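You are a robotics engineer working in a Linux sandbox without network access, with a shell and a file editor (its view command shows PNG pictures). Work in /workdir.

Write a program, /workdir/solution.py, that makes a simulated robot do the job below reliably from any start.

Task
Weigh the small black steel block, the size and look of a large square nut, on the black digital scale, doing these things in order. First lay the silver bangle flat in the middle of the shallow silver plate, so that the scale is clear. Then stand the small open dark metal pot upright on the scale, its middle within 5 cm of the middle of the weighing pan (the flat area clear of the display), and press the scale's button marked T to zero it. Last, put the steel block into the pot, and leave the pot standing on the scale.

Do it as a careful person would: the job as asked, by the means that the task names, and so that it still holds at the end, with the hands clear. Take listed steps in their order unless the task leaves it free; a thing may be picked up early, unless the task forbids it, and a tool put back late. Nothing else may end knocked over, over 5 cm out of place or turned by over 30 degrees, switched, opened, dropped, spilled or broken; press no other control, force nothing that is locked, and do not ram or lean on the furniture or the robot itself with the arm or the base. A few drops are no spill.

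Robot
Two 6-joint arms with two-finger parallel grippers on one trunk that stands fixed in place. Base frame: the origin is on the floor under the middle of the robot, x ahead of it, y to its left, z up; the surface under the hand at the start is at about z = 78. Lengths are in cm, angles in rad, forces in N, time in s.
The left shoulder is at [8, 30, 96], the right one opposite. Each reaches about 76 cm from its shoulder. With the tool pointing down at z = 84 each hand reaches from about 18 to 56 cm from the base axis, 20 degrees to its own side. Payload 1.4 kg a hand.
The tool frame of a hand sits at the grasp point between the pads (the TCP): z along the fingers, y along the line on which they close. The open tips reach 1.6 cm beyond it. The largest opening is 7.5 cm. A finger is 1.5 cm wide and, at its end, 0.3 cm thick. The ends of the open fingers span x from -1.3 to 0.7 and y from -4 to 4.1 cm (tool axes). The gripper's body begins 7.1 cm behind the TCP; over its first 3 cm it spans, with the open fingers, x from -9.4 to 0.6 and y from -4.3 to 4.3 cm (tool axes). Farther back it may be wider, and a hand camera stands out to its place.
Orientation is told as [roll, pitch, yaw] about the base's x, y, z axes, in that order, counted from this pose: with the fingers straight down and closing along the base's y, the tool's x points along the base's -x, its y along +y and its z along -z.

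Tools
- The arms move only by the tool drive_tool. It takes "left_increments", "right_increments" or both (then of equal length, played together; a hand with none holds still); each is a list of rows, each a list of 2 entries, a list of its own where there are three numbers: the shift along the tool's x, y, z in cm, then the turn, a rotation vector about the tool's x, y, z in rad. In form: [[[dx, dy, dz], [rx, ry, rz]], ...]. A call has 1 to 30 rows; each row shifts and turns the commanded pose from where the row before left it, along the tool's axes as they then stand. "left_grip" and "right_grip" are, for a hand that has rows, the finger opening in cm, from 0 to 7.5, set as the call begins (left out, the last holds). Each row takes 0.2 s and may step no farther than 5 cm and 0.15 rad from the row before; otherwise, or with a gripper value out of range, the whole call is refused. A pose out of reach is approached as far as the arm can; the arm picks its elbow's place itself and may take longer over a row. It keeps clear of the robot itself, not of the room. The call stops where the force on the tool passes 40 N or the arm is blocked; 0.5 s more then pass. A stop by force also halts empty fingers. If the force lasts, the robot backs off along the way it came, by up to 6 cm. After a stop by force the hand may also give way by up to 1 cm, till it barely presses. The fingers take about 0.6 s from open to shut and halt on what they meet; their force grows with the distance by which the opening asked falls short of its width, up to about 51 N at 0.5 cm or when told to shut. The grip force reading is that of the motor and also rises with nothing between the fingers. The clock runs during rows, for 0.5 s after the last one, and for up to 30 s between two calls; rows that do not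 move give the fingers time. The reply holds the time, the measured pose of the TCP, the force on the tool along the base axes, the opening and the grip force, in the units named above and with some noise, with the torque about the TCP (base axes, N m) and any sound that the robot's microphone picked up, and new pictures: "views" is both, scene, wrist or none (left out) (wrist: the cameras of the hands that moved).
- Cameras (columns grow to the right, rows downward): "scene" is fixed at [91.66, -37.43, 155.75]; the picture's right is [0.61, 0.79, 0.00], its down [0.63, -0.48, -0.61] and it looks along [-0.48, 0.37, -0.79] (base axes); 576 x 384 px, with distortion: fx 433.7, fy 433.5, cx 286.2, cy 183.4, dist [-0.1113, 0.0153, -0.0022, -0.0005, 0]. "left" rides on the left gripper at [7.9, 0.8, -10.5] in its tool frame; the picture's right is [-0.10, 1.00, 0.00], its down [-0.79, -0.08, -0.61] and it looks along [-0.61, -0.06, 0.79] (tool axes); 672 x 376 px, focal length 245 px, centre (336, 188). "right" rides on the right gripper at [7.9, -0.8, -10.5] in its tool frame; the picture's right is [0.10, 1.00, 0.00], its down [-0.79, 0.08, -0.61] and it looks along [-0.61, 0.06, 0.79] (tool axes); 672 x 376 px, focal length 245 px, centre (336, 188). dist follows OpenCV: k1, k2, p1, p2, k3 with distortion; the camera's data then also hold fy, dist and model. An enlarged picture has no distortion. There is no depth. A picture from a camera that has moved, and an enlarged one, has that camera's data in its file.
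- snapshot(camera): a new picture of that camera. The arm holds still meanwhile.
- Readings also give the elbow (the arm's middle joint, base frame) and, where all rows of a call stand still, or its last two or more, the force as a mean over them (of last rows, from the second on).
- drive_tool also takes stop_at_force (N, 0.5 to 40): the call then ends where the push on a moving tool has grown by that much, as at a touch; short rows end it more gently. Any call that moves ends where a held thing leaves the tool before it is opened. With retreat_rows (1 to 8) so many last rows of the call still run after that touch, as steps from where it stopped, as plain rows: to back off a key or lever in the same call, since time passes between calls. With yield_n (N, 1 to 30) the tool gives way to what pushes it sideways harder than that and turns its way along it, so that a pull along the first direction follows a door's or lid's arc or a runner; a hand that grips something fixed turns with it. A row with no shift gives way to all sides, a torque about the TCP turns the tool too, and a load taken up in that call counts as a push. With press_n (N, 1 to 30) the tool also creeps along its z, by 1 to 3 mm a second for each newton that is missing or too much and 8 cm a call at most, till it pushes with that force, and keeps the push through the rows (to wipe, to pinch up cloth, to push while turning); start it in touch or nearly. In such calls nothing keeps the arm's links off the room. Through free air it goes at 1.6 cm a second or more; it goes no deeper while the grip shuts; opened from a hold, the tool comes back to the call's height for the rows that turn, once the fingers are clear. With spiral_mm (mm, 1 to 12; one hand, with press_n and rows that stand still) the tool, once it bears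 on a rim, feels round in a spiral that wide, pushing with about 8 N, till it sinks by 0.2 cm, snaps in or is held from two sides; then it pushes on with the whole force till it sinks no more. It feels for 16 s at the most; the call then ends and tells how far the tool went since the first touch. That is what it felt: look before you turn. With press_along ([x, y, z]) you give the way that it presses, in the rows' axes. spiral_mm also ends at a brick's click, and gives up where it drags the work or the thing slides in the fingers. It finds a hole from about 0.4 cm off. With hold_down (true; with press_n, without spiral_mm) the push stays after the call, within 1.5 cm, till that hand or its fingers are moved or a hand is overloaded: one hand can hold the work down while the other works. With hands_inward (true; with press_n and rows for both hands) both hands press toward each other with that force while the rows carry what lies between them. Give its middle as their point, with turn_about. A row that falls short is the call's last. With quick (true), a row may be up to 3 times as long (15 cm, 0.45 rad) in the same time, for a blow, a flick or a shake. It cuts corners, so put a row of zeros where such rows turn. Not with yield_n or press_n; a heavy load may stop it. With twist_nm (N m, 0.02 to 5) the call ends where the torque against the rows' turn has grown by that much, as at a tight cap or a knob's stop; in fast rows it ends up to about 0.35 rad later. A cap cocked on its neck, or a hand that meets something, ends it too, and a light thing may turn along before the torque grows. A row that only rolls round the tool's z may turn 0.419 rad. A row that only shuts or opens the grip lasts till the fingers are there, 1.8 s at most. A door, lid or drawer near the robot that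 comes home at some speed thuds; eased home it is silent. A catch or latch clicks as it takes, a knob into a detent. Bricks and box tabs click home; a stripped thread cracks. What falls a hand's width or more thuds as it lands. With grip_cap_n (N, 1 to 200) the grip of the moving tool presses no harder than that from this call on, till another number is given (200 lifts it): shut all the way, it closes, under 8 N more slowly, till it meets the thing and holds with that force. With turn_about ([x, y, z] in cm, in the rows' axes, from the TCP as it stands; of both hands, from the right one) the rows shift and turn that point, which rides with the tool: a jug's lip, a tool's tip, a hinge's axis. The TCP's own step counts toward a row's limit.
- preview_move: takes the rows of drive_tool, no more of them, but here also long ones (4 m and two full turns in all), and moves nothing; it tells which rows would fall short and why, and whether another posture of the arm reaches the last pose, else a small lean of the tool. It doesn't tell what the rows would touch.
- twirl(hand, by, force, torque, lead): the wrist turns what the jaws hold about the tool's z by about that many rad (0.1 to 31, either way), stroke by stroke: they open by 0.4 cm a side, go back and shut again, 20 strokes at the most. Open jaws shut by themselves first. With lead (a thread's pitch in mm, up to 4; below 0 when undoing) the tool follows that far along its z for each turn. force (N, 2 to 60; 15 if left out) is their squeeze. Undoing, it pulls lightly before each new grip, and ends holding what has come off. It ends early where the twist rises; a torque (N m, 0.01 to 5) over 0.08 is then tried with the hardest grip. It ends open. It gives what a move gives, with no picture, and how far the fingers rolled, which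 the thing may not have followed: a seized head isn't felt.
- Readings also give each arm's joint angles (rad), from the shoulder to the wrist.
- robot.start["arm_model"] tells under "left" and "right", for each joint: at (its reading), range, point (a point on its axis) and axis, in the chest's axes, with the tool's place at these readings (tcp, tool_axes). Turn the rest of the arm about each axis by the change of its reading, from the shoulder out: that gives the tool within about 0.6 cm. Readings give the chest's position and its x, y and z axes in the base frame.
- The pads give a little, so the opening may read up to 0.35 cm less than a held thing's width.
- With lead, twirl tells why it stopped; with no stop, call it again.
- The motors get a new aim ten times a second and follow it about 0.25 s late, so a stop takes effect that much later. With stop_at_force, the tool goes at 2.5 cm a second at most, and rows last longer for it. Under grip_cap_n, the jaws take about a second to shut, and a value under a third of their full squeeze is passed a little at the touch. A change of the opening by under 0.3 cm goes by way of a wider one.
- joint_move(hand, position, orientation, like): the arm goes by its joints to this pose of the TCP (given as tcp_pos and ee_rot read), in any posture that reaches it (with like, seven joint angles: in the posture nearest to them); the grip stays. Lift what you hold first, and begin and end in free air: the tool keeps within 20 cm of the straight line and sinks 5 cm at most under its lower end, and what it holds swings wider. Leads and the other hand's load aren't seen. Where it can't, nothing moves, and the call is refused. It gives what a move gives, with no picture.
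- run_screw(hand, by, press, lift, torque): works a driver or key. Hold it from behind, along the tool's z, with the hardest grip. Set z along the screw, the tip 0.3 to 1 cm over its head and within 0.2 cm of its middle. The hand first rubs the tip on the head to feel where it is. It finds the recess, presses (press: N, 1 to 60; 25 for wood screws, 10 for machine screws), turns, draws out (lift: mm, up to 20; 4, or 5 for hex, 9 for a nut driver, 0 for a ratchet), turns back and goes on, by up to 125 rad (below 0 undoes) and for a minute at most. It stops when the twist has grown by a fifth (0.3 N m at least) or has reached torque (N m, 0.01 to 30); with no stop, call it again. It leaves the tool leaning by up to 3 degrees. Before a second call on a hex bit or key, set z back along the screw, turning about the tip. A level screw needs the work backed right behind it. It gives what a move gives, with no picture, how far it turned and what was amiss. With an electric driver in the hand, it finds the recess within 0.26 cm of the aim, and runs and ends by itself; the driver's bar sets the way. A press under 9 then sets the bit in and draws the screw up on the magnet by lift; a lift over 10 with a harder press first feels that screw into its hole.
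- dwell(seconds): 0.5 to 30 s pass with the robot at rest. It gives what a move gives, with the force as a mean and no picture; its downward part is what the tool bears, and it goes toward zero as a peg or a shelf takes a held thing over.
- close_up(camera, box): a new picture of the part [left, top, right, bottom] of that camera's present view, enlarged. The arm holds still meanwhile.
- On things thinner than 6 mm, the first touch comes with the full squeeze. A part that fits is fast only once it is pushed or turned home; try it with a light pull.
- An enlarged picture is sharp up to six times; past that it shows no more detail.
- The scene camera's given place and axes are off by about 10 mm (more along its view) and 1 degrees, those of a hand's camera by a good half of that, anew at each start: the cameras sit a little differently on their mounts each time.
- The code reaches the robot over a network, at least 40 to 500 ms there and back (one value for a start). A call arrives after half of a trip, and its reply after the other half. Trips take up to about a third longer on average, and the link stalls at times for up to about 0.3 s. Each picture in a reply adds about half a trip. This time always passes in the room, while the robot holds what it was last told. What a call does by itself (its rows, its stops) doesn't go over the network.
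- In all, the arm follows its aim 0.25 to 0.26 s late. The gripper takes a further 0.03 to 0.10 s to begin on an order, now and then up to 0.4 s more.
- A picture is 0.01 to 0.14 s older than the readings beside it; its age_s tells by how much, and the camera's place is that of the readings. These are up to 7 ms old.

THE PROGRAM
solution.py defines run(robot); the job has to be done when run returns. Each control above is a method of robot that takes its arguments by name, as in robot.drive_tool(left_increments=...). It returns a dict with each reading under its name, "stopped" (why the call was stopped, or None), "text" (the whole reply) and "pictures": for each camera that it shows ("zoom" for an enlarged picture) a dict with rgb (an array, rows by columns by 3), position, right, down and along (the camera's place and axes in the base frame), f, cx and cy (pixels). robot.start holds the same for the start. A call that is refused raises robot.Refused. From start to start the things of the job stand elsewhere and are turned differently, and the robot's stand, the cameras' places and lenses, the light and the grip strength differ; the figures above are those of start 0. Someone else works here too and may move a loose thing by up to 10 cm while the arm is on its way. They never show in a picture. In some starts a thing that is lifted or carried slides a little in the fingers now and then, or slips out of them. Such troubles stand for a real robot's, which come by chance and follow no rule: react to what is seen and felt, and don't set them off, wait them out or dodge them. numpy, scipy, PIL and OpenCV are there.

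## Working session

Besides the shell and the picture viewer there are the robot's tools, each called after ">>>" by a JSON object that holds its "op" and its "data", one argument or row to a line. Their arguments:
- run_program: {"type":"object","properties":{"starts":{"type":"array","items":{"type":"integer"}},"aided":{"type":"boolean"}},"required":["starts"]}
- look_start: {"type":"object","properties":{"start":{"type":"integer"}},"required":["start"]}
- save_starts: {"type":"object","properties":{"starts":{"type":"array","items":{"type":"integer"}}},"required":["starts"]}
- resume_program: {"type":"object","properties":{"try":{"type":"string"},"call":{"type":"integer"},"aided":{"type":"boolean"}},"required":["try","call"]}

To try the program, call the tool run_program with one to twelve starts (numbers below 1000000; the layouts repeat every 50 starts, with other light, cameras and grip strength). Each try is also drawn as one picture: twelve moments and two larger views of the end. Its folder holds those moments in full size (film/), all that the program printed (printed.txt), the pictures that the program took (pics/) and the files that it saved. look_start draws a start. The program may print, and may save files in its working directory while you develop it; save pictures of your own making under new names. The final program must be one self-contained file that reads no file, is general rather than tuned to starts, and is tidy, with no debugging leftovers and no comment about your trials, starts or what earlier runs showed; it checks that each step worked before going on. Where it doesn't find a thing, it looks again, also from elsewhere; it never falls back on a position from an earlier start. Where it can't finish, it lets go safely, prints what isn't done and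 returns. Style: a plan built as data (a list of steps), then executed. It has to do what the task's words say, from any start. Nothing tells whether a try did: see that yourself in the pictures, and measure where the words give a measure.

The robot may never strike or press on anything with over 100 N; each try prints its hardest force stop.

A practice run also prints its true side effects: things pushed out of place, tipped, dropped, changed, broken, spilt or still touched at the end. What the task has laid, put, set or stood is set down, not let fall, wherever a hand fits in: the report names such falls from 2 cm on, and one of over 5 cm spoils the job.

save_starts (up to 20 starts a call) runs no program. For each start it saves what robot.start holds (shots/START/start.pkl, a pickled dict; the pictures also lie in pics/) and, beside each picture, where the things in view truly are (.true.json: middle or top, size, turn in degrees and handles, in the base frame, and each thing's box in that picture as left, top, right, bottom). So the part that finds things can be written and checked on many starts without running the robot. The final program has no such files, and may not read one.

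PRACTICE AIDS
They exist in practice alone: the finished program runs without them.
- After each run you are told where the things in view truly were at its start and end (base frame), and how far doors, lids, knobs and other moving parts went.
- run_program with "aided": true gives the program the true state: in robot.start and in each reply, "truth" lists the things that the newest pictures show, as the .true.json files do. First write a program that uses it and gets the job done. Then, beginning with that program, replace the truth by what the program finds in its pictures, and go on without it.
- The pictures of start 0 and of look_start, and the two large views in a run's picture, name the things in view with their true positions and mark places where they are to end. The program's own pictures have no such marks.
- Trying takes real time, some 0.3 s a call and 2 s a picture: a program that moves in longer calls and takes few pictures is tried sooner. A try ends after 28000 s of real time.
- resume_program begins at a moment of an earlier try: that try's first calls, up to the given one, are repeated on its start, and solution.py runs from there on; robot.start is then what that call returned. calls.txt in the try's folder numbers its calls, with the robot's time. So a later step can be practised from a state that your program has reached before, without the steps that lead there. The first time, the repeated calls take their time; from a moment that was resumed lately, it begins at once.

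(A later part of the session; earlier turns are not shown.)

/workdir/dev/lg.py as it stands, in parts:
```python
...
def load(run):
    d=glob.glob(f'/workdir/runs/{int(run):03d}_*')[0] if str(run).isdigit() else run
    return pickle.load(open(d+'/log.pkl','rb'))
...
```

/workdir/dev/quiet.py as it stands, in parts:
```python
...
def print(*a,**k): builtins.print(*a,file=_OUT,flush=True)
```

```bash
cd /workdir && sed -n 1,330p src/d_job.py
```

```text
# ---------------------------------------------------------------------------------------------
# Knowing where things are
# ---------------------------------------------------------------------------------------------

@dataclass
class Hold:
    """How the fingers meet a thing."""
    opening: float           # while approaching
    tilt: float              # preferred tilt of the fingers
    pad: tuple               # the tool point that goes over the grasp
    tip_height: float        # of the fingertips over the thing's foot
    hover: float             # height over the grasp from which the last look is taken
    offcentre: float = 0.0   # of the grasp, along the closing line
    widths: tuple = ()       # range of the opening with the thing well held
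    slack: float = 0.0       # how far the fingers open to let go
    body: np.ndarray = None  # points on the thing


HOLDS = {
    "bangle": Hold(2.8, 0.15, (-0.1, 0.0, 1.2), 0.0, 2.2, BANGLE_RADIUS, (0.3, 1.2), 1.3, BANGLE_BODY),
    "pot": Hold(WIDE_OPEN, 0.3, (-0.4, 0.0, 0.3), 2.0, 4.2, 0.0, (6.1, 7.0), 1.5, POT_BODY),
    "block": Hold(4.4, 0.3, (-0.1, 0.0, 1.2), 0.0, 2.8, 0.0, (1.3, 2.6), 0.5, BLOCK_BODY),
    "button": Hold(0.0, 0.1, (0.0, 0.0, FINGER_TIP), 0.0, 1.8),
}
BLOCK_GRIP_HEIGHT = 0.7      # the block is held high, so that it reaches deep into the pot
TILTS = np.radians(np.arange(0.0, 51.0, 3.0))
HEADINGS = np.radians(np.arange(-105.0, 106.0, 7.5))
SEARCH_POSTS = ((35.0, 15.0), (55.0, 20.0), (45.0, -5.0), (35.0, -25.0), (55.0, -30.0), (30.0, 35.0))


def hand_place(hold, point, R, side):
    """Where the TCP is when hands with these axes meet a thing whose foot is at the point."""
    lowest = FINGER_TIP * -R[:, 2, 2] + 0.6 * np.abs(R[:, 2, 0])
    return (point - (R @ hold.pad) * [1, 1, 0] + np.multiply.outer(lowest + hold.tip_height, UP)
            + side[:, None] * hold.offcentre * R[..., 1])


class Bench:
    """The things on the bench, and the cameras and arms that find them."""

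    def __init__(self, robot):
        self.robot = robot
        self.arms = [Arm(robot, side) for side in ("left", "right")]
        self.things = {}
        self.scene_error = np.zeros(3)       # of the fixed camera, as told by the hands' cameras
        self.scene = View(robot.start["pictures"]["scene"])

    def others(self, *names):
        return {name: pose for name, pose in self.things.items() if name not in names}

    # Moves between the things.

    def travel(self, arm, goal):
        """Move the empty hand over all things to the goal."""
        arm.follow(route(self.things, arm.pose, goal, hand_points(arm.opening), 3.5), 3.5)

    def park(self, arm, heading=0.0, tilt=0.0):
        goal = Pose(arm.base * [1, 1, 0] + [16.0, 4.0 * arm.sign, TABLE_Z + 22.0],
                    hand_turn(np.array(heading * arm.sign), np.array(tilt)))
        if np.linalg.norm(goal.p - arm.pose.p) > 3.0 or np.abs(goal.R - arm.pose.R).max() > 0.15:
            self.travel(arm, goal)

    def viewpoint(self, arm, point, distance):
        """The cost and the pose of a hand that points at a place from this distance or more."""
        tilt, back = grid(TILTS, [distance, distance + 5.0, distance + 10.0, distance + 16.0])
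        R = hand_turn(np.full_like(tilt, arm.bearing(point)), tilt)
        p = point - back[:, None] * R[..., 2]
        cost = arm.strain(p, R) + arm.crossing(point) + (tilt / 0.5) ** 2 + 0.2 * (back - distance)
        return cost.min(), Pose(p[cost.argmin()], R[cost.argmin()])

    # The fixed camera.

    def scene_view(self, point=None):
        """A new picture of the whole scene, or an enlarged one round a point."""
        if point is None:
            view = View(self.robot.snapshot(camera="scene")["pictures"]["scene"])
        else:
            whole = np.array(self.scene.grey.shape[::-1])
            half = whole / 2 * min(self.scene.pixels_per_cm(point) / DETAIL, 1.0)
            middle = np.clip(self.scene.project(point + self.scene_error), half, whole - half)
            box = [int(edge) for edge in np.r_[middle - half, middle + half]]
            view = View(self.robot.close_up(camera="scene", box=box)["pictures"]["zoom"])
        view.eye = view.eye.shifted(-self.scene_error)
        return view

    def scene_guesses(self, name):
        """Places at which a thing may be: where it was, then what looks like it on the bench."""
        if name in self.things:
            yield self.things[name].p
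        tried = []
        for rough in search(self.scene_view(), name, self.things, BENCH_MIDDLE, BENCH_RADIUS, count=8):
            if rough.merit > 0.8 * SHAPES[name].enough and all(apart(rough.pose.p, p) > 3.0 for p in tried):
                tried.append(rough.pose.p)
                yield rough.pose.p

    def spot(self, name):
        """Look for a thing with the fixed camera. The scale's size also corrects the camera's height."""
        doubt = Doubt(1.5) if name == "scale" else Doubt()
        for guess in islice(self.scene_guesses(name), 4):
            match = best_match(self.scene_view(guess), name, self.things, guess, NEARBY, doubt)
            if match:
                self.things[name] = match.pose
                self.scene_error[2] += match.lift
                return True
        return False

    # The hands' cameras.

    def measure_mount(self, arm):
        """Find where the camera sits on the hand, from the sight of its own fingertips."""
        arm.grip(WIDE_OPEN)
        spots = spots_around(np.zeros(3), 2.0, FINGERS.grid, np.arange(-2.0, 2.1, FINGERS.grid))
        results = []
        for heading, tilt in ((0.0, 0.3), (0.0, 0.0), (-0.4, 0.45), (0.3, 0.45), (-0.4, 0.15)):
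            self.park(arm, heading, tilt)
            view = View(arm.picture())
            view.eye = arm.read.inverse @ view.eye
            results += [(match.merit, match.apparent.inverse @ view.eye) for match in
                        (fit(view, FINGERS, guess, 0.0, False, Doubt(5.0, FINGERS.slant))
                         for guess in scan(view, FINGERS, spots, False, 3))]
            merit, camera = max(results, key=lambda result: result[0])
            if merit > FINGERS.enough:
                break
        arm.camera = camera

    @staticmethod
    def hand_view(arm, picture):
        """A picture from the hand, with the hand and its load hidden."""
        bodies = [finger_corners(arm.width, side, SEEN_FINGER_CUTS) for side in (-1, 1)] + [GRIPPER_BODY]
        if arm.load and arm.load.name != "bangle":
            bodies.append(arm.load.points)
        return View(picture, arm.pose @ arm.camera).without(*(arm.pose.to_world(body) for body in bodies))

    def measure(self, arm, picture, name, around, radius, height_doubt):
        """Find a thing in a hand's picture. Since it stands level, it also corrects the hand's pose."""
        doubt = Doubt(height_doubt, SHAPES[name].slant, arm.pose.p)
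        match = best_match(self.hand_view(arm, picture), name, self.things, around, radius, doubt)
        if match:
            self.things[name] = match.pose
            arm.rise -= match.lift
            arm.skew = arm.read.R.T @ turn(-match.slant) @ arm.pose.R
        return bool(match)

    def sight(self, arm, name, around=None, radius=13.0):
        """Measure a thing with the hand's camera, after the support that it was last seen on."""
        around = self.things[name].p if around is None else around
        picture, height_doubt = arm.picture(), 0.3 if name == "block" else 0.8
        for support in self.others(name).keys() & SHAPES[name].supports:
            under = self.things[support]
            if (surface_height({support: under}, around) > TABLE_Z
                    and self.measure(arm, picture, support, under.p, radius, 0.8)):
                height_doubt = 0.25
        return self.measure(arm, picture, name, around, radius, height_doubt)

    def prepare(self, arm):
        """Before an arm's first work: measure its camera's mount, and level it on the scale."""
        if arm.camera is None:
            self.measure_mount(arm)
        if arm.levelled or "scale" not in self.things:
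            return
        before = self.things["scale"].p
        for distance in (11.0, 17.0):
            self.travel(arm, self.viewpoint(arm, before + SCALE_HEIGHT * UP, distance)[1])
            arm.levelled = arm.levelled or self.sight(arm, "scale")
            if arm.levelled:
                break
        else:
            raise Setback(f"the {arm.side} hand does not see the scale")
        shift = self.things["scale"].p - before
        if not self.scene_error[:2].any() and np.linalg.norm(shift) < 6.0:
            self.scene_error -= shift
            self.things.update({name: pose.shifted(shift) for name, pose in self.others("scale").items()})

    def look_over(self, name, point, distance, radius):
        """Look for a thing round a point with the hand that gets there more easily."""
        arm = min(self.arms, key=lambda arm: self.viewpoint(arm, point, distance)[0])
        self.prepare(arm)
        goal = self.viewpoint(arm, point, distance)[1]
        if not arm.can_reach(goal):
            return False
        self.travel(arm, goal)
        found = self.sight(arm, name, point, radius) or self.spot(name)
        self.park(arm)
        return found

    def locate(self, name):
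        """Find a thing with the fixed camera, or else with the hands from place to place."""
        if self.spot(name):
            return
        if name in self.things and self.look_over(name, self.things[name].p, 11.0, 15.0):
            return
        self.things.pop(name, None)
        if not any(self.look_over(name, np.array([*post, TABLE_Z]), 18.0, 22.0) for post in SEARCH_POSTS):
            raise Setback(f"the {name} is nowhere to be seen")

    def display_is_zero(self, arm=None):
        """Read the display, by the hand's camera if an arm is given. None if it cannot be read."""
        scale = self.things["scale"]
        view = self.hand_view(arm, arm.picture()) if arm else self.scene_view(scale.p)
        match = best_match(view, "scale", self.things, scale.p, 4.0, Doubt(0.8, SHAPES["scale"].slant))
        return match and shows_zero(view, match.apparent)


# ---------------------------------------------------------------------------------------------
# Handling
# ---------------------------------------------------------------------------------------------

@dataclass
class Load:
    name: str
    seat: Pose               # in the tool frame
    tilt: float              # of the fingers at the grasp
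    origin: np.ndarray       # where it was taken from

    @property
    def points(self):
        return self.seat.to_world(HOLDS[self.name].body)


@dataclass
class Stance:
    cost: float
    pose: Pose
    tilt: float


class Job(Bench):
    def __init__(self, robot):
        super().__init__(robot)
        self.zeroed = False
        self.block_is_in = False

    def target(self, name):
        """The point at which a thing is to end, or at which the button is pressed."""
        support, point = {"bangle": ("plate", WELL_FLOOR * UP), "pot": ("scale", PAN_MIDDLE),
                          "button": ("scale", BUTTON_TOP), "block": ("pot", POT_FLOOR * UP)}[name]
        return self.things[support].to_world(point)

    # Choosing poses.

    def stances(self, arm, name, point, near=None, load=None):
        """Ways to meet a thing at a point, or to leave a load there, the best first."""
        hold = HOLDS[name]
        sides = (-1.0, 1.0) if hold.offcentre and not load else (1.0,)
        if name == "block" and not load:
            side, tilt, quarter, askew = grid(sides, TILTS, np.arange(4), [-0.2, 0.0, 0.2])
            heading = self.things[name].yaw + quarter * np.pi / 2 + askew
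            swing = (heading - arm.bearing(point) + np.pi) % (2 * np.pi) - np.pi
            cost = 0.3 * swing ** 2 + 0.4 * (quarter % 2) + 5.0 * np.abs(askew)
        else:
            side, tilt, swing = grid(sides, [load.tilt] if load else TILTS, HEADINGS)
            cost = 0.3 * swing ** 2
        R = hand_turn(arm.bearing(point) + swing, tilt)
        p = point - R @ load.seat.p if load else hand_place(hold, point, R, side)
        cost += (((tilt - hold.tilt) / 0.5) ** 2 + arm.crossing(point) + arm.strain(p, R)
                 + arm.strain(p + (hold.hover + 2.0) * UP, R)
                 + crowding(self.others(name), p, R, hold.opening))
        if near:
            cost += 0.5 * np.abs(R - near.R).max((1, 2)) + 0.1 * apart(p, near.p)
        return [Stance(cost[k], Pose(p[k], R[k]), tilt[k]) for k in np.argsort(cost)]

    def entries(self, arm):
        """Ways to hold the fingertips in the middle of the pot's mouth."""
        mouth = self.things["pot"].p + POT_HEIGHT * UP
        tilt, swing = grid(TILTS[3:14], HEADINGS)
        R = hand_turn(arm.bearing(mouth) + swing, tilt)
        p = mouth - FINGER_TIP * R[..., 2]
        cost = (0.3 * swing ** 2 + ((tilt - np.arcsin(FINGER_MIDLINE[0])) / 0.2) ** 2 + arm.crossing(mouth)
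                + sum(arm.strain(p + depth * R @ FINGER_MIDLINE, R) for depth in (-4.0, 4.0)))
        return [Stance(cost[k], Pose(p[k], R[k]), tilt[k]) for k in np.argsort(cost)]

    def placings(self, arm, load, near=None):
        """Ways to leave a load at its target, the best first."""
        if load.name == "block":
            return self.entries(arm)
        return self.stances(arm, load.name, self.target(load.name), near, load)

    def grasps(self, arm, name, near=None):
        """Grasps, the best first, each counted together with the placing that it allows."""
        thing, options = self.things[name], {}
        for grasp in self.stances(arm, name, thing.p, near):
            load = Load(name, grasp.pose.inverse @ thing, grasp.tilt, thing.p)
            kind = grasp.tilt, round(load.seat.p[1])
            if kind not in options:
                options[kind] = replace(grasp, cost=grasp.cost + self.placings(arm, load)[0].cost)
        return sorted(options.values(), key=lambda grasp: grasp.cost)

    @staticmethod
    def reachable(arm, stances):
        """The first of the stances at which the robot itself says that the arm can come down."""
        for stance in stances[:3] + stances[3:30:4]:
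            if arm.can_reach(stance.pose.shifted(6.0 * UP), stance.pose):
                return stance
        raise Setback(f"the {arm.side} arm cannot get there")

    def choose_arm(self, options):
        """The arm with the best of the options (arm -> stances), or else the other one."""
        first, second = sorted(self.arms, key=lambda arm: options(arm)[0].cost)
        try:
            self.reachable(first, options(first))
        except Setback:
            return second
        return first

    # Taking and leaving.

    def approach(self, arm, name, hold, options):
        """Come to hover over a stance, looking at the thing from afar and then from close by."""
        self.prepare(arm)
        arm.grip(hold.opening)
        stance, close = self.reachable(arm, options(arm)), False
        for _ in range(6):
            if close:
                arm.steer(stance.pose.shifted(hold.hover * UP))
            else:
                self.travel(arm, stance.pose.shifted((hold.hover - 1.0) * UP - 5.5 * stance.pose.R[:, 2]))
            if not self.sight(arm, name):
                self.travel(arm, self.viewpoint(arm, self.things[name].p, 16.0)[1])
                if not self.sight(arm, name, radius=20.0):
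                    raise Setback(f"the {name} is not where it was")
                stance, close = self.reachable(arm, options(arm)), False
                continue
            before, stance = stance.pose, self.reachable(arm, options(arm, stance.pose))
            settled = apart(before.p, stance.pose.p) < 1.5 and np.abs(before.R - stance.pose.R).max() < 0.3
            if close and settled:
                arm.steer(stance.pose.shifted(hold.hover * UP))
                return stance
            close = settled
        raise Setback(f"the {name} does not keep its place")
```

```bash
cd /workdir && sed -n 330,800p src/d_job.py
```

```text
    def look_between_fingers(self, arm, name):
        self.measure(arm, arm.picture(), name, self.things[name].p, 2.0, 0.15)

    def pick(self, arm, name):
        hold = HOLDS[name]
        grasp = self.approach(arm, name, hold, lambda arm, near=None: self.grasps(arm, name, near))
        touched = arm.feel(grasp.pose, 0.0 if hold.tip_height else 1.8)
        if arm.pose.p[2] > grasp.pose.p[2] + 1.2:
            raise Setback(f"the fingers landed on the {name}")
        if touched and not hold.tip_height:
            arm.rise += grasp.pose.p[2] - arm.pose.p[2]
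        if name == "block":
            aimed_at = self.things[name].p
            arm.steer(grasp.pose.shifted(BLOCK_GRIP_HEIGHT * UP), 0.2)
            self.look_between_fingers(arm, name)
            arm.steer(grasp.pose.shifted(self.things[name].p - aimed_at + BLOCK_GRIP_HEIGHT * UP), 0.2)
        arm.grip(0.0)
        if not hold.widths[0] < arm.width < hold.widths[1]:
            arm.grip(hold.opening)
            raise Setback(f"the fingers did not close well on the {name}")
        if name != "block":
            self.look_between_fingers(arm, name)
        arm.load = Load(name, arm.pose.inverse @ self.things[name], grasp.tilt, self.things[name].p)

    def haul(self, arm, goal):
        """Carry the load low over the things to the goal, in legs that allow for the arm's sag."""
        points = np.vstack([hand_points(arm.width), arm.load.points])
        poses = route(self.others(arm.load.name), arm.pose, goal, points, 1.6)
        arm.steer(poses[0], 0.6)
        for first in range(1, len(poses), 7):
            arm.follow(poses[first:first + 7], 2.0)
        self.check_load(arm)

    @staticmethod
    def check_load(arm):
        if arm.width < HOLDS[arm.load.name].widths[0]:
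            raise Setback(f"the {arm.load.name} has slipped from the fingers")

    def bring(self, arm, support):
        """Carry the load to its target and measure the support there. Returns the placing."""
        load = arm.load
        place = self.reachable(arm, self.placings(arm, load))
        for _ in range(4):
            self.haul(arm, place.pose.shifted(2.6 * UP))
            if not self.sight(arm, support) and not self.spot(support):
                raise Setback(f"the {support} is not where it was")
            if load.name == "block" and not self.is_placed("pot", POT_LEEWAY):
                raise Setback("the pot has left the middle of the pan")
            before, place = place.pose, self.reachable(arm, self.placings(arm, load, place.pose))
            if apart(before.p, place.pose.p) < 1.5:
                return place.pose
        raise Setback(f"the {support} does not keep its place")

    def release(self, arm, way=UP):
        """Let go and draw the fingers back along the way."""
        self.check_load(arm)
        hold = HOLDS[arm.load.name]
        arm.grip(arm.width + hold.slack)
        arm.load = None
        arm.drive([arm.aim.shifted((hold.hover + 3.0) * way)], 1.2)

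    def set_down(self, arm, goal):
        name = arm.load.name
        arm.steer(goal.shifted(2.0 * UP))
        if not arm.feel(goal, 2.0):
            raise Setback(f"the {name} met no ground")
        self.things[name] = Pose(arm.pose.to_world(arm.load.seat.p))
        self.things[name].p[2] = surface_height(self.others(name), self.things[name].p)
        self.release(arm)

    def lower_into_pot(self, arm, entry):
        way = entry.R @ FINGER_MIDLINE
        arm.steer(entry.shifted(-2.0 * way))
        arm.feel(entry.shifted(4.0 * way), 0.5, way)
        if (arm.pose.p - entry.p) @ way < 1.8:
            raise Setback("the fingers caught on the pot's rim")
        arm.nudge(-0.3 * way)
        self.release(arm, -way)
        self.block_is_in = True
        del self.things["block"]

    def clear_hand(self, arm):
        """Put back what the hand still holds, and take the hand away."""
        load = arm.load
        if load and arm.width > 0.2:
            try:
                goal = self.reachable(arm, self.stances(arm, load.name, load.origin, load=load)).pose
                self.haul(arm, goal.shifted(2.6 * UP))
                self.set_down(arm, goal)
            except Setback:
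                if arm.width > 0.2:
                    arm.feel(Pose(arm.pose.p * [1, 1, 0] + TABLE_Z * UP), 0.0)
                    arm.grip(arm.width + HOLDS[load.name].slack)
        arm.load = None
        self.park(arm)

    # The steps' actions and checks.

    def carry(self, step):
        arm = self.choose_arm(lambda arm: self.grasps(arm, step.thing))
        self.pick(arm, step.thing)
        if step.thing == "pot" and not self.block_is_in:
            self.zeroed = False
        goal = self.bring(arm, step.support)
        if step.thing == "block":
            self.lower_into_pot(arm, goal)
        else:
            self.set_down(arm, goal)

    def press(self, step):
        def presses(arm, near=None):
            return self.stances(arm, step.thing, self.target(step.thing), near)

        arm = self.choose_arm(presses)
        button = self.approach(arm, step.support, HOLDS[step.thing], presses).pose
        arm.heard.clear()
        arm.feel(button, 1.5)
        if "click" not in arm.heard:
            arm.nudge(-1.4 * UP)
        arm.drive([arm.as_read(button).shifted(UP - 6.0 * button.R[:, 2])], 1.5)
        self.robot.dwell(seconds=3.0)
        for reader in (arm, None):
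            self.zeroed = self.display_is_zero(reader)
            if self.zeroed is not None:
                return
            self.park(arm)
        self.zeroed = "click" in arm.heard

    def is_placed(self, name, leeway):
        return apart(self.things[name].p, self.target(name)) < leeway

    def rests_on_support(self, step, leeway):
        return self.is_placed(step.thing, leeway)

    def is_zeroed(self, step, leeway):
        return self.zeroed

    def is_weighed(self, step, leeway):
        return self.block_is_in

    def survey(self):
        """Find all things anew. A block that the scale feels and that isn't on the pan is in the pot."""
        for name in ("scale", "plate", "pot", "bangle"):
            self.locate(name)
        if self.block_is_in:
            self.block_is_in = not self.display_is_zero()
        if self.block_is_in or self.spot("block"):
            return
        if self.zeroed and self.is_placed("pot", POT_LEEWAY) and self.display_is_zero() is False:
            self.block_is_in = not self.look_over("block", self.target("pot"), 16.0, 14.0)
        else:
            self.locate("block")


# ---------------------------------------------------------------------------------------------
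# The plan
# ---------------------------------------------------------------------------------------------

@dataclass(frozen=True)
class Step:
    words: str
    thing: str
    support: str
    action: Callable
    check: Callable
    aim: float = 0.0         # greatest distance from the target at which the step counts as done
    leeway: float = 0.0      # the same, once the next step has begun


POT_LEEWAY = 4.0
ATTEMPTS = 6

PLAN = [
    Step("lay the bangle flat in the middle of the plate", "bangle", "plate",
         Job.carry, Job.rests_on_support, 1.0, 1.8),
    Step("stand the pot on the middle of the weighing pan", "pot", "scale",
         Job.carry, Job.rests_on_support, 2.5, POT_LEEWAY),
    Step("press T to zero the scale", "button", "scale", Job.press, Job.is_zeroed),
    Step("put the steel block into the pot", "block", "pot", Job.carry, Job.is_weighed),
]


def run(robot):
    """Carry out the first step that does not hold, and look again, until all of them hold."""
    job, attempts, done = Job(robot), Counter(), []
    step = PLAN[0]
    while True:
        try:
            for arm in job.arms:
                job.clear_hand(arm)
            job.survey()
            done = [each for each in PLAN if each.check(job, each, each.leeway if each in done else each.aim)]
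            step = next((each for each in PLAN if each not in done), None)
            if step is None:
                print("Done: the block is in the pot on the zeroed scale.")
                return
            if attempts[step] >= ATTEMPTS:
                break
            attempts[step] += 1
            print(f"Step: {step.words}")
            step.action(job, step)
        except (Setback, robot.Refused) as setback:
            print(f"Setback: {setback}")
            attempts["setbacks"] += 1
            if attempts["setbacks"] > 3 * ATTEMPTS:
                break
    print("Not done: " + "; ".join(each.words for each in PLAN if each not in done))
```

```bash
cd /workdir; ls dev; cat dev/spy.py dev/quiet.py dev/trace.py dev/sum.sh dev/lg.py dev/seen.py dev/feels.py dev/t_log.py
```

```text
aided_job.py
bangle.pkl
bangle2.pkl
build.sh
cams.py
data.pkl
data.py
env.py
exp1.py
exp2.py
feels.py
jl.py
kin.py
lg.py
m0.png
m1.png
pnp.py
probe_lib.py
quiet.py
seen.py
spy.py
sum.sh
t.py
t_all.py
t_fing.py
t_log.py
t_scene.py
t_wrist.py
tab.py
trace.py
v.py
w.png
w1.png
w2.png
import pickle
class Spy:
    def __init__(s,robot):
        s.r=robot;s.start=robot.start;s.Refused=robot.Refused;s.log=[];s.tag='start';s.last=robot.start;s.note('start',{},robot.start)
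    def note(s,name,k,r):
        e={a:b for a,b in r.items() if a not in('pictures',)}
        e['pictures']={c:{**p,'rgb':cv2.imencode('.png',p['rgb'])[1]} for c,p in (r.get('pictures') or {}).items()}
        if 'time_s' in r and 'left_tcp_pos' in r: s.last=r
        s.log.append(dict(call=name,args=k,tag=s.tag,reply=e,state={a:b for a,b in s.last.items() if a.startswith(('left_','right_','time'))}))
        if r.get('stopped'): print('  [stop %d]'%(len(s.log)-1),r['stopped'])
        for l in r['text'].split('\n'):
            if 'out of reach' in l or 'sound' in l or 'heard' in l: print('  [%d]'%(len(s.log)-1),l)
    def __getattr__(s,name):
        def f(**k):
            r=getattr(s.r,name)(**k);s.note(name,k,r);return r
        return f
    def save(s): pickle.dump(s.log,open('log.pkl','wb'))
import builtins
_OUT=open('out.txt','w')
def print(*a,**k): builtins.print(*a,file=_OUT,flush=True)


# ---- dev tracing (not part of the final program)
import traceback, time as _time
np.set_printoptions(precision=2, suppress=True, linewidth=200)
_NAMES={'scale':'scale','bangle':'silver bangle','plate':'silver offering plate','pot':'punch pot','block':'steel die block'}
_HALF={'scale':.9,'bangle':.42,'plate':.8,'pot':2.75,'block':.8}
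_T={};_S={}
def _truth(r):
    T={t['name']:t for t in r.get('truth') or []}
    for n,m in _NAMES.items():
        if m in T:
            t=T[m];P=np.array(t['centre'])-_HALF[n]*UP
            a=_S.get('job') and [a for a in _S['job'].arms if a.load and a.load.name==n]
            if n in _T and not a and (np.linalg.norm(P-_T[n])>.3 or t['tilt']>4) and (_T.get(n+'t')!=t['tilt'] or np.linalg.norm(P-_T[n])>.3): print('   true',n,_T[n],'->',P,'tilt',t['tilt'])
            _T[n]=P;_T[n+'t']=t['tilt']
_note=Spy.note
def _n(s,name,k,r): _note(s,name,k,r);_truth(r)
Spy.note=_n
_search=search
def search(view,name,things,around,radius,doubt=Doubt(),count=3):
    t=_time.process_time();M=_search(view,name,things,around,radius,doubt,count);spy=_S['spy']
    i=max(k for k,e in enumerate(spy.log) if e['reply']['pictures'])
    spy.log[i].setdefault('seen',[]).append(dict(name=name,eye=(view.eye.p,view.eye.R),hidden=cv2.imencode('.png',view.hidden)[1],things={k:(v.p,v.R) for k,v in things.items()},around=around,radius=radius,doubt=(doubt.height,doubt.slant,doubt.pivot),best=M and (M[0].apparent.p,M[0].apparent.R,M[0].merit),true=dict(_T)))
    if not M: print('  [%d] %s nothing'%(i,name));return M
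    m=M[0];o=max([q.merit for q in M if apart(q.pose.p,m.pose.p)>.8]+[0])
    print('  [%d] %-6s %-6s m%.2f v%.2f n%.2f'%(i,list(spy.log[i]['reply']['pictures'])[0],name,m.merit,m.visible,o),'err' if name in _T else 'at',(m.pose.p-_T.get(name,0)),('lift %.2f slant %s'%(m.lift,np.degrees(m.slant[:2]).round(1))) if doubt.pivot is not None else '','MISS' if m.merit<SHAPES[name].enough else '')
    return M
_feel=Arm.feel
def _f(a,goal,beyond,way=-UP):
    r=_feel(a,goal,beyond,way);print('  [%d] feel'%(len(_S['spy'].log)-1),r,a.pose.p-goal.p,'rise %.2f'%a.rise);return r
Arm.feel=_f
_grip=Arm.grip
def _g(a,o):
    _grip(a,o)
    if o==0 and a.width>.1: print('  [%d] grip'%(len(_S['spy'].log)-1),a.side,a.width,'tilt %.0f'%np.degrees(np.pi-a.pose.tilt),'r %.0f'%apart(a.pose.p,a.base))
Arm.grip=_g
_mm=Bench.measure_mount
def _m(b,a):
    n=len(_S['spy'].log);_mm(b,a);print('  mount',a.side,a.camera.p,'calls',len(_S['spy'].log)-n)
Bench.measure_mount=_m
_sz=shows_zero
def shows_zero(v,s):
    r=_sz(v,s);print('  zero?',r);return r
_init=Job.__init__
def _i(j,r): _init(j,r);_S['job']=j
Job.__init__=_i
_run=run
def run(robot):
    spy=_S['spy']=Spy(robot)
    try: _run(spy)
    except Exception: print(traceback.format_exc())
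    finally: print('calls',len(spy.log),'time',spy.last.get('time_s'));spy.save()
#!/bin/bash
# sum.sh RUN [pattern]
for d in $(ls -d /workdir/runs/$(printf %03d $1)_* | sort -V); do echo "== $(basename $d) $(tail -1 $d/out.txt) steps $(grep -c ^Step $d/out.txt) miss $(grep -c MISS $d/out.txt) $(grep -E '^Done|^Not' $d/out.txt | cut -c1-60)"; grep -E "Setback|stop|reach|Error|thud${2:+|$2}" $d/out.txt | cut -c1-130 | head -${3:-8}; done
import pickle,sys,glob,cv2,numpy as np
def load(run):
    d=glob.glob(f'/workdir/runs/{int(run):03d}_*')[0] if str(run).isdigit() else run
    return pickle.load(open(d+'/log.pkl','rb'))
def pic(e):
    c,p=list(e['reply']['pictures'].items())[0]
    return {**p,'rgb':cv2.imdecode(p['rgb'],1)}
def montage(ims,path,cols=3,w=560):
    h=int(w*0.6);rows=(len(ims)+cols-1)//cols;W=np.zeros((rows*h,cols*w,3),np.uint8)
    for j,(im,t) in enumerate(ims):
        s=min(w/im.shape[1],h/im.shape[0]);im=cv2.resize(im,None,fx=s,fy=s,interpolation=cv2.INTER_AREA if s<1 else cv2.INTER_CUBIC)[:h,:w].copy()
        cv2.putText(im,t,(4,14),0,.5,(255,0,0),1);W[j//cols*h:j//cols*h+im.shape[0],j%cols*w:j%cols*w+im.shape[1]]=im
    cv2.imwrite(path,W[...,::-1])
if __name__=='__main__':
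    L=load(sys.argv[2]);np.set_printoptions(precision=2,suppress=True)
    if sys.argv[1]=='calls':
        for i in range(int(sys.argv[3]),min(len(L),int(sys.argv[4]))):
            e=L[i];r=e['reply'];hs=[h for h in('left','right') if h+'_increments' in e['args']]
            if hs and e['call']=='drive_tool':
                h=hs[0];rows=e['args'][h+'_increments']
                print(i,h[0],r['time_s'],len(rows),'sum',np.sum([x[0] for x in rows],0),'p',r[h+'_tcp_pos'],'F',r[h+'_force'],'w',r[h+'_grip_width'],r[h+'_grip_force'],r['stopped'] or '',r.get('heard',''))
            else: print(i,e['call'],str(e['args'])[:60],r['text'][:150] if e['call']=='preview_move' else '')
    else:
        sel=sys.argv[3:]
        montage([(pic(e)['rgb'],f"{i} {e['tag']}") for i,e in enumerate(L) if e['reply']['pictures'] and i and (not sel or e['tag'] in sel or str(i) in sel)],'/workdir/dev/w.png')
from env import *
# seen.py RUN:idx,idx ...   [re] -> overlay of logged best match (or re-run with the present code)
def rebuild(e,k=-1):
    s=e['seen'][k];p=pic(e);v=View(p);v.eye=Pose(*s['eye']);v.hidden=cv2.imdecode(s['hidden'],0)
    return p,v,s,{n:Pose(*q) for n,q in s['things'].items()}
def rundir(r):
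    a,b=r.split('_');return 'runs/%03d_start%s'%(int(a),b)
if __name__=='__main__':
    ims=[];re='re' in sys.argv;full='full' in sys.argv
    for a in sys.argv[1:]:
        if ':' not in a: continue
        r,idx=a.split(':');L=load(rundir(r))
        for i in map(int,idx.split(',')):
            if 'seen' not in L[i]: ims.append((pic(L[i])['rgb'],f'{r}:{i}'));continue
            p,v,s,things=rebuild(L[i]);n=s['name']
            if re:
                m=search(v,n,things,s['around'],s['radius'],Doubt(*s['doubt']))[0];P=m.apparent;mer=m.merit;print(r,i,n,'%.2f'%mer,m.pose.p-s['true'].get(n,0),'%.2f'%m.lift)
            else: P=Pose(*s['best'][:2]);mer=s['best'][2]
            dark=n not in('scale','plate') and abs(P.p[2]-79.8)<.9
            ims.append((overlay(p['rgb'],v,[(n,P,dark)],pad=14,box=(0,0,*p['rgb'].shape[1::-1]) if full else None),f'{r}:{i} {mer:.2f}'))
    c=3 if len(ims)<=9 and full else 6
    montage(ims,'dev/w.png',c,1500//c)
from env import *
import re
def aims(L):
    A={h:readpose(L[0]['reply'],h) for h in('left','right')};out={}
    for i,e in enumerate(L):
        if e['call']!='drive_tool': continue
        h='left' if 'left_increments' in e['args'] else 'right'
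        for d,r in e['args'][h+'_increments']: A[h]=A[h]@Pose(np.array(d),turn(r))
        if e['reply']['stopped'] or 'out of reach' in e['reply']['text']: A[h]=readpose(e['reply'],h)
        out[i]=(h,A[h],readpose(e['reply'],h),np.array(e['reply'][h+'_force']))
    return out
if __name__=='__main__':
  for r in sys.argv[1:]:
    a,b=r.split('_');d='runs/%03d_start%s'%(int(a),b);L=load(d);A=aims(L)
    for l in open(d+'/out.txt'):
        m=re.match(r'\s+\[(\d+)\] feel (\w+) (\[.*\])',l)
        if not m: continue
        i=int(m[1]);j=i-1
        while j in A and len(L[j]['args'][A[j][0]+'_increments'])<=3 and not L[j]['reply']['pictures']: j-=1
        k=range(max(j+1,i-13),i)
        print(r,i,m[2],m[3],'r %.0f'%apart(A[i][2].p,[6,30 if A[i][0]=='left' else -30]))
        print('   lag',' '.join('%5.2f'%(A[q][2].p[2]-A[q][1].p[2]) for q in k));print('   Fz ',' '.join('%5.1f'%A[q][3][2] for q in k))
from seen import *
# samples from logged searches: gather(name,runs) ; judge(S) -> true / false merits
def gather(name,runs,hand=True,per=6,cond=lambda s,T:True):
    S=[]
    for r in runs:
        for d in sorted(glob.glob('/workdir/runs/%03d_*'%r)):
            L=load(d);n=0
            for i,e in enumerate(L):
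                c=list(e['reply']['pictures'])
                if not c or (c[0] in('left','right'))!=hand or c[0]=='scene': continue
                ks=[k for k,s in enumerate(e.get('seen',[])) if s['name']==name]
                if not ks or n>=per: continue
                s=e['seen'][ks[0]]
                if name not in s['true'] or apart(s['around'],s['true'][name])>4.5 or not cond(s,s['true']): continue
                p,v,s,things=rebuild(e,ks[0]);n+=1
                v.grey=v.grey.astype(np.float32);S.append((d.split('/')[-1].replace('_start','_')[1:]+':%d'%i,v,s,things))
    return S
def judge(S,name,radius=10,n=12):
    R=[]
    for tag,v,s,things in S:
        db=Doubt(*s['doubt']);M=search(v,name,things,s['around'],min(4,radius),db)
        a=M[0] if M else None
        W=search(v,name,things,s['around'],radius,db) if radius>4 else []
        R.append((a.merit if a else 0,max([m.merit for m in M+W if not a or apart(m.pose.p,a.pose.p)>2]+[0])))
    R=np.array(R);o=np.argsort(R[:,0])
    print('true',R[o[:n],0],'med %.2f'%np.median(R[:,0]),'false',np.sort(R[:,1])[::-1][:8],'med %.2f'%np.median(R[:,1]),[S[k][0] for k in o[:5]],[S[k][0] for k in np.argsort(-R[:,1])[:3]],flush=True)
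    return R
```

```bash
cd /workdir && grep -n -B8 -A3 "Setback" runs/010_start4/out.txt | cut -c1-150 | head -90; grep -n -B6 -A1 "Setback" runs/010_start6/out.txt | cut -c1-150 | head -30;  grep -n -B8 -A1 "Setback" runs/010_start11/out.txt | cut -c1-150 | head -30
```

```text
67-  [197] right  block  m0.63 v1.00 n0.50 err [-0.91  3.29  0.  ] lift 0.02 slant [ 0. -0.] MISS
68-  [197] right  block  m0.63 v1.00 n0.42 err [-0.91  3.29  0.  ] lift 0.02 slant [ 0. -0.] MISS
69-  [199] right  block  m0.88 v1.00 n0.46 err [-0.84  2.78  0.  ] lift 0.06 slant [ 0. -0.] 
70-  [202] right  block  m0.71 v1.00 n0.43 err [-0.91  3.23  0.  ] lift 0.04 slant [ 0. -0.] 
71-  [202] right  block  m0.71 v1.00 n0.43 err [-0.91  3.23  0.  ] lift 0.04 slant [ 0. -0.] 
72-  [206] right  block  m0.57 v1.00 n0.40 err [0.03 3.22 0.  ] lift 0.02 slant [-0. -0.] MISS
73-  [206] right  block  m0.57 v1.00 n0.40 err [0.03 3.22 0.  ] lift 0.02 slant [-0. -0.] MISS
74-  [208] right  block  m0.81 v1.00 n0.41 err [-0.78  2.78  0.  ] lift 0.07 slant [ 0. -0.] 
75:Setback: the block does not keep its place
76-  [211] zoom   scale  m0.92 v1.00 n0.45 err [-0.15 -0.33  0.  ]  
77-  [212] zoom   plate  m0.90 v1.00 n0.26 err [ 0.45 -0.32  0.  ]  
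78-  [213] zoom   pot    m0.95 v1.00 n0.39 err [-0.23 -0.48  0.05]  
79-  [214] zoom   bangle m0.91 v1.00 n0.00 err [ 0.41 -0.32  0.12]  
80-  [215] zoom   block  m0.86 v1.00 n0.34 err [0.45 0.13 0.  ]  
81-Step: put the steel block into the pot
82-  [220] right  block  m0.73 v1.00 n0.34 err [-0.91  3.26  0.  ] lift 0.04 slant [0. 0.] 
83-  [220] right  block  m0.73 v1.00 n0.38 err [-0.91  3.26  0.  ] lift 0.04 slant [0. 0.] 
84-  [223] right  block  m0.81 v1.00 n0.47 err [-1.19  3.02  0.  ] lift 0.14 slant [ 0. -0.] 
85:Setback: the right arm stays 1.5 cm short of its goal
86-  [233] zoom   scale  m0.92 v1.00 n0.46 err [-0.14 -0.32  0.  ]  
87-  [234] zoom   plate  m0.90 v1.00 n0.26 err [ 0.45 -0.32  0.  ]  
88-  [235] zoom   pot    m0.95 v1.00 n0.39 err [-0.22 -0.48  0.05]  
60-  [204] zoom   block  m0.90 v1.00 n0.60 err [0.66 0.47 0.  ]  
61-Step: put the steel block into the pot
62-  [209] right  block  m0.77 v1.00 n0.44 err [-0.5  -0.17  0.  ] lift -0.12 slant [-0.  0.] 
63-  [209] right  block  m0.77 v1.00 n0.40 err [-0.5  -0.17  0.  ] lift -0.12 slant [-0.  0.] 
64-  [215] right  block  m0.73 v1.00 n0.00 err [-0.27 -0.15  0.  ] lift -0.05 slant [0. 0.] 
65-  [215] right  block  m0.73 v1.00 n0.00 err [-0.27 -0.15  0.  ] lift -0.05 slant [0. 0.] 
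66:Setback: the right arm stays 1.5 cm short of its goal
67-  [225] zoom   scale  m0.95 v1.00 n0.45 err [ 0.15 -0.08  0.  ]  
13-  [18] left   scale  m0.96 v0.92 n0.46 err [-0.25 -0.78  0.  ] lift 0.45 slant [-4.1 -2.1] 
14-  [22] left   scale  m0.93 v0.57 n0.59 err [ 0.27 -0.74  0.  ] lift 0.13 slant [-1.3  1. ] 
15-  [22] left   bangle m0.72 v1.00 n0.30 err [ 0.3  -0.5   0.12] lift 0.06 slant [-0. -0.] 
16-  [22] left   bangle m0.72 v1.00 n0.30 err [ 0.3  -0.5   0.12] lift 0.06 slant [-0. -0.] 
17-  [25] left   scale  m0.92 v0.41 n0.71 err [ 0.35 -0.94  0.  ] lift -0.01 slant [-0.1  0. ] 
18-  [25] left   bangle m0.61 v0.90 n0.29 err [ 0.35 -0.6   0.12] lift 0.12 slant [-0.  0.] 
19-  [25] left   bangle m0.63 v0.90 n0.31 err [ 0.35 -0.6   0.12] lift 0.12 slant [-0.  0.] 
20-  [42] feel True [ 0.15 -0.15  0.69] rise -0.75
21:Setback: the fingers did not close well on the bangle
22-  [46] zoom   scale  m0.93 v1.00 n0.40 err [-0.35 -0.87  0.  ]  
```

```bash
cd /workdir && python3 dev/lg.py calls runs/010_start6 205 225 | cut -c1-170; python3 dev/lg.py calls runs/010_start4 221 233 | cut -c1-170; python3 dev/lg.py calls runs/010_start11 24 45 | cut -c1-170; python3 - <<'P'
import sys; sys.path.insert(0,'dev')
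from lg import *
L=load('runs/010_start6')
for i in (216,218,221): print(L[i]['reply']['text'][:900]); print()
P
```

```text
205 preview_move {'right_increments': [[[-8.556441912429342, 37.8860198605101 every row is in reach
206 r 308.3 4 sum [0. 0. 0.] p [22.08, -33.97, 100.74] F [1.1, -0.1, -0.4] w 4.4 0.1  
207 preview_move {'right_increments': [[[-8.556441912429342, 37.8860198605101 every row is in reach
208 r 313.7 22 sum [-5.04 37.78 15.46] p [28.8, 4.06, 87.31] F [-2.1, -3.8, 0.6] w 4.4 0.0  
209 r 314.7 1 sum [0. 0. 0.] p [28.8, 4.07, 87.32] F [-1.4, -3.4, -0.9] w 4.4 0.1  
210 preview_move {'right_increments': [[[-0.1754242560535459, -0.653462199226 every row is in reach
211 r 318.6 10 sum [ 0.85 -0.67  4.72] p [29.4, 3.95, 82.9] F [-0.5, 0.4, 1.5] w 4.4 0.0  
212 r 320.0 3 sum [ 0.17 -0.43  0.32] p [29.27, 3.5, 82.24] F [-0.5, 1.3, 1.8] w 4.4 0.1  
213 r 321.1 2 sum [-0.14  0.03 -0.26] p [29.3, 3.39, 82.27] F [-3.0, -2.9, 0.4] w 4.4 0.1  
214 r 322.5 3 sum [-0.22  0.28 -0.48] p [29.38, 3.53, 82.72] F [-1.8, -3.0, -0.6] w 4.4 0.0  
215 r 323.4 1 sum [0. 0. 0.] p [29.36, 3.54, 82.73] F [-1.6, -1.4, -0.1] w 4.4 0.2  
216 preview_move {'right_increments': [[[-1.0342782603541025, 0.1584212663468 every row is in reach
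217 r 325.6 2 sum [-0.12 -0.01  0.29] p [29.47, 3.59, 82.81] F [-3.0, -3.2, 0.6] w 4.4 0.0  
218 r 327.2 4 sum [ 0.01 -0.11  0.67] p [29.72, 3.69, 82.33] F [-0.4, 0.2, 1.4] w 4.4 0.0  
219 r 328.8 4 sum [ 0.41 -0.53 -0.74] p [29.13, 2.92, 81.94] F [2.7, 3.3, -1.3] w 4.4 0.1  
220 r 330.3 4 sum [-0.61  0.68 -0.41] p [29.56, 3.48, 82.84] F [-3.1, -3.7, -1.4] w 4.4 0.1  
221 r 331.7 3 sum [0.1  0.05 0.34] p [29.55, 3.59, 82.84] F [-1.1, 0.1, 1.5] w 4.4 0.0  
222 r 333.2 4 sum [ 0.18 -0.11  0.68] p [29.75, 3.8, 82.54] F [-0.6, 0.3, 1.5] w 4.4 0.0  
223 r 334.8 4 sum [ 0.61 -0.79 -0.03] p [28.95, 2.71, 81.44] F [3.5, 4.8, -0.9] w 4.4 0.1  
224 r 340.2 23 sum [  4.33 -36.28 -19.94] p [21.98, -33.89, 100.12] F [-0.5, 2.1, -1.8] w 4.4 0.0  
221 preview_move {'right_increments': [[[-2.2066335374155472, 3.2987251538943 every row is in reach
222 r 340.4 9 sum [-0.45  3.47  0.44] p [33.28, 18.22, 87.68] F [-3.0, -6.7, -1.2] w 4.42 0.1  
223 r 341.3 1 sum [0. 0. 0.] p [33.28, 18.22, 87.69] F [-3.0, -6.4, -0.8] w 4.42 0.1  
224 preview_move {'right_increments': [[[-1.2895462071611226, -0.030892321861 every row is in reach
225 r 344.4 9 sum [ 0.57 -0.08  4.67] p [34.39, 19.12, 83.3] F [-6.3, -11.2, -0.1] w 4.42 0.1  
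226 r 345.7 3 sum [-0.35 -0.12  0.15] p [34.95, 19.54, 83.45] F [-1.5, -1.9, 0.3] w 4.42 0.0  
227 r 347.2 4 sum [ 0.67 -0.2  -0.14] p [34.45, 18.69, 81.87] F [3.6, 7.8, -0.9] w 4.42 0.0  
228 r 349.2 6 sum [-1.25  0.25 -0.99] p [34.95, 19.6, 84.66] F [-6.0, -12.2, -1.1] w 4.42 0.0  
229 r 350.9 5 sum [ 0.96 -0.15  0.97] p [34.72, 19.16, 82.78] F [2.6, 4.7, 0.0] w 4.42 0.1  
230 r 352.3 3 sum [-0.36  0.05 -0.45] p [34.69, 19.07, 82.94] F [-3.2, -4.1, -1.5] w 4.42 0.0  
231 r 353.8 4 sum [-0.7   0.21 -0.54] p [34.94, 19.7, 84.76] F [-6.5, -11.0, -0.1] w 4.42 0.0  
232 r 359.9 27 sum [ 22.23 -44.41 -27.12] p [21.92, -33.86, 100.75] F [-1.9, 0.8, -3.0] w 4.42 0.0  
24 l 42.9 10 sum [-0.25  0.86  4.95] p [55.01, 2.69, 84.43] F [-7.3, 2.4, 1.0] w 2.76 0.1  
25 l 43.6 1 sum [0. 0. 0.] p [55.01, 2.69, 84.44] F [-7.4, 2.9, -0.5] w 2.76 0.1  
26 preview_move {'left_increments': [[[-1.8238010366849309, -0.6641788041389 every row is in reach
27 l 46.4 5 sum [-0.09 -0.27  0.04] p [54.96, 2.54, 83.0] F [8.6, -5.2, -0.1] w 2.76 0.0  
28 l 48.1 6 sum [-0.77 -0.21 -1.23] p [55.12, 2.43, 84.44] F [-1.3, 0.8, -1.6] w 2.76 0.0  
29 l 49.1 2 sum [0.16 0.   0.25] p [55.14, 2.4, 84.43] F [3.3, -1.6, -0.9] w 2.76 0.1  
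30 l 50.0 2 sum [0.17 0.02 0.25] p [55.04, 2.46, 84.08] F [5.8, -2.4, 0.2] w 2.76 0.0  
31 l 51.0 2 sum [ 0.13 -0.01  0.27] p [55.04, 2.41, 83.85] F [2.0, -0.2, -0.2] w 2.76 0.1  
32 l 52.0 2 sum [0.13 0.02 0.27] p [55.12, 2.34, 83.75] F [-1.7, 1.6, -0.5] w 2.76 0.0  
33 l 52.9 2 sum [0.17 0.05 0.25] p [55.13, 2.45, 83.37] F [5.0, -2.7, 0.1] w 2.76 0.1  
34 l 53.9 2 sum [ 0.17 -0.01  0.25] p [55.11, 2.42, 83.15] F [6.3, -3.2, 0.6] w 2.76 0.1  
35 l 54.8 2 sum [0.16 0.01 0.26] p [55.11, 2.36, 82.91] F [5.2, -2.3, 0.4] w 2.76 0.1  
36 l 55.8 2 sum [0.16 0.04 0.25] p [54.96, 2.46, 82.44] F [3.7, -2.0, -0.5] w 2.76 0.1  
37 l 56.7 2 sum [0.09 0.   0.29] p [55.06, 2.4, 82.39] F [1.7, -0.9, -0.1] w 2.76 0.1  
38 l 57.7 2 sum [0.14 0.02 0.27] p [55.09, 2.36, 82.35] F [3.5, -2.2, 0.8] w 2.78 0.0  
39 l 58.6 2 sum [0.14 0.02 0.27] p [55.11, 2.38, 82.34] F [5.2, -3.8, 1.8] w 2.78 0.1  
40 l 59.6 2 sum [0.14 0.02 0.27] p [55.1, 2.37, 82.33] F [9.4, -5.2, 3.9] w 2.78 0.1  
41 l 60.6 2 sum [0.14 0.02 0.27] p [55.08, 2.37, 82.29] F [5.6, -3.1, 4.2] w 2.78 0.1  
42 l 62.2 5 sum [-0.62 -0.09 -1.2 ] p [55.21, 2.26, 82.95] F [-5.0, 3.4, -0.7] w 2.78 0.1  
43 l 63.7 4 sum [0. 0. 0.] p [55.29, 2.25, 83.2] F [-0.5, 0.2, 0.7] w 0.0 40.4  
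44 l 65.3 4 sum [0. 0. 0.] p [55.29, 2.25, 83.18] F [-2.3, 1.1, 0.2] w 2.77 0.1  
every row is in reach

time_s: 327.2
left_tcp_pos: [22.07, 33.89, 100.48]
left_ee_rot: [0.026, 0.016, -0.014]
left_force: [0.4, -1.1, 0.1]
left_torque: [-0.02, -0.03, 0.0]
left_grip_width: 1.97
left_grip_force: 0.1
left_joint angles: [-0.162, -0.229, 0.0, 1.932, 1.45, 1.599, -0.176]
left_elbow: [2.25, 29.37, 121.72]
right_tcp_pos: [29.72, 3.69, 82.33]
right_ee_rot: [0.033, -0.288, 0.0]
right_force: [-0.4, 0.2, 1.4]
right_torque: [0.03, 0.07, -0.05]
right_grip_width: 4.4
right_grip_force: 0.0
right_joint angles: [0.96, 0.579, 0.0, 1.696, 0.668, 1.787, 0.934]
right_elbow: [15.25, -16.36, 118.38]
right joints allow a turn about the tool's z of: [1.047, -3.142]
chest position: [-0.01, -0.01, 96.01]
chest axes: [[1.0, 0.0, 0.0], [0.0, 1.0, 0.0], [0.0, 0.0, 1.0]]

time_s: 331.7
left_tcp_pos: [22.05, 33.9, 100.48]
left_ee_rot: [0.026, 0.016, -0.014]
left_force: [0.6, 0.6, 0.8]
left_torque: [-0.01, -0.01, 0.02]
left_grip_width: 1.97
left_grip_force: 0.1
left_joint angles: [-0.162, -0.229, 0.0, 1.932, 1.45, 1.599, -0.176]
left_elbow: [2.25, 29.37, 121.72]
right_tcp_pos: [29.55, 3.59, 82.84]
right_ee_rot: [0.026, -0.284, 0.004]
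right_force: [-1.1, 0.1, 1.5]
right_torque: [0.0, 0.01, 0.03]
right_grip_width: 4.4
right_grip_force: 0.0
right_joint angles: [0.962, 0.572, 0.0, 1.686, 0.695, 1.787, 0.934]
right_elbow: [15.41, -16.59, 117.99]
right joints allow a turn about the tool's z of: [1.047, -3.142]
chest position: [-0.01, -0.01, 96.01]
chest axes: [[1.0, 0.0, 0.0], [0.0, 1.0, 0.0], [0.0, 0.0, 1.0]]
```

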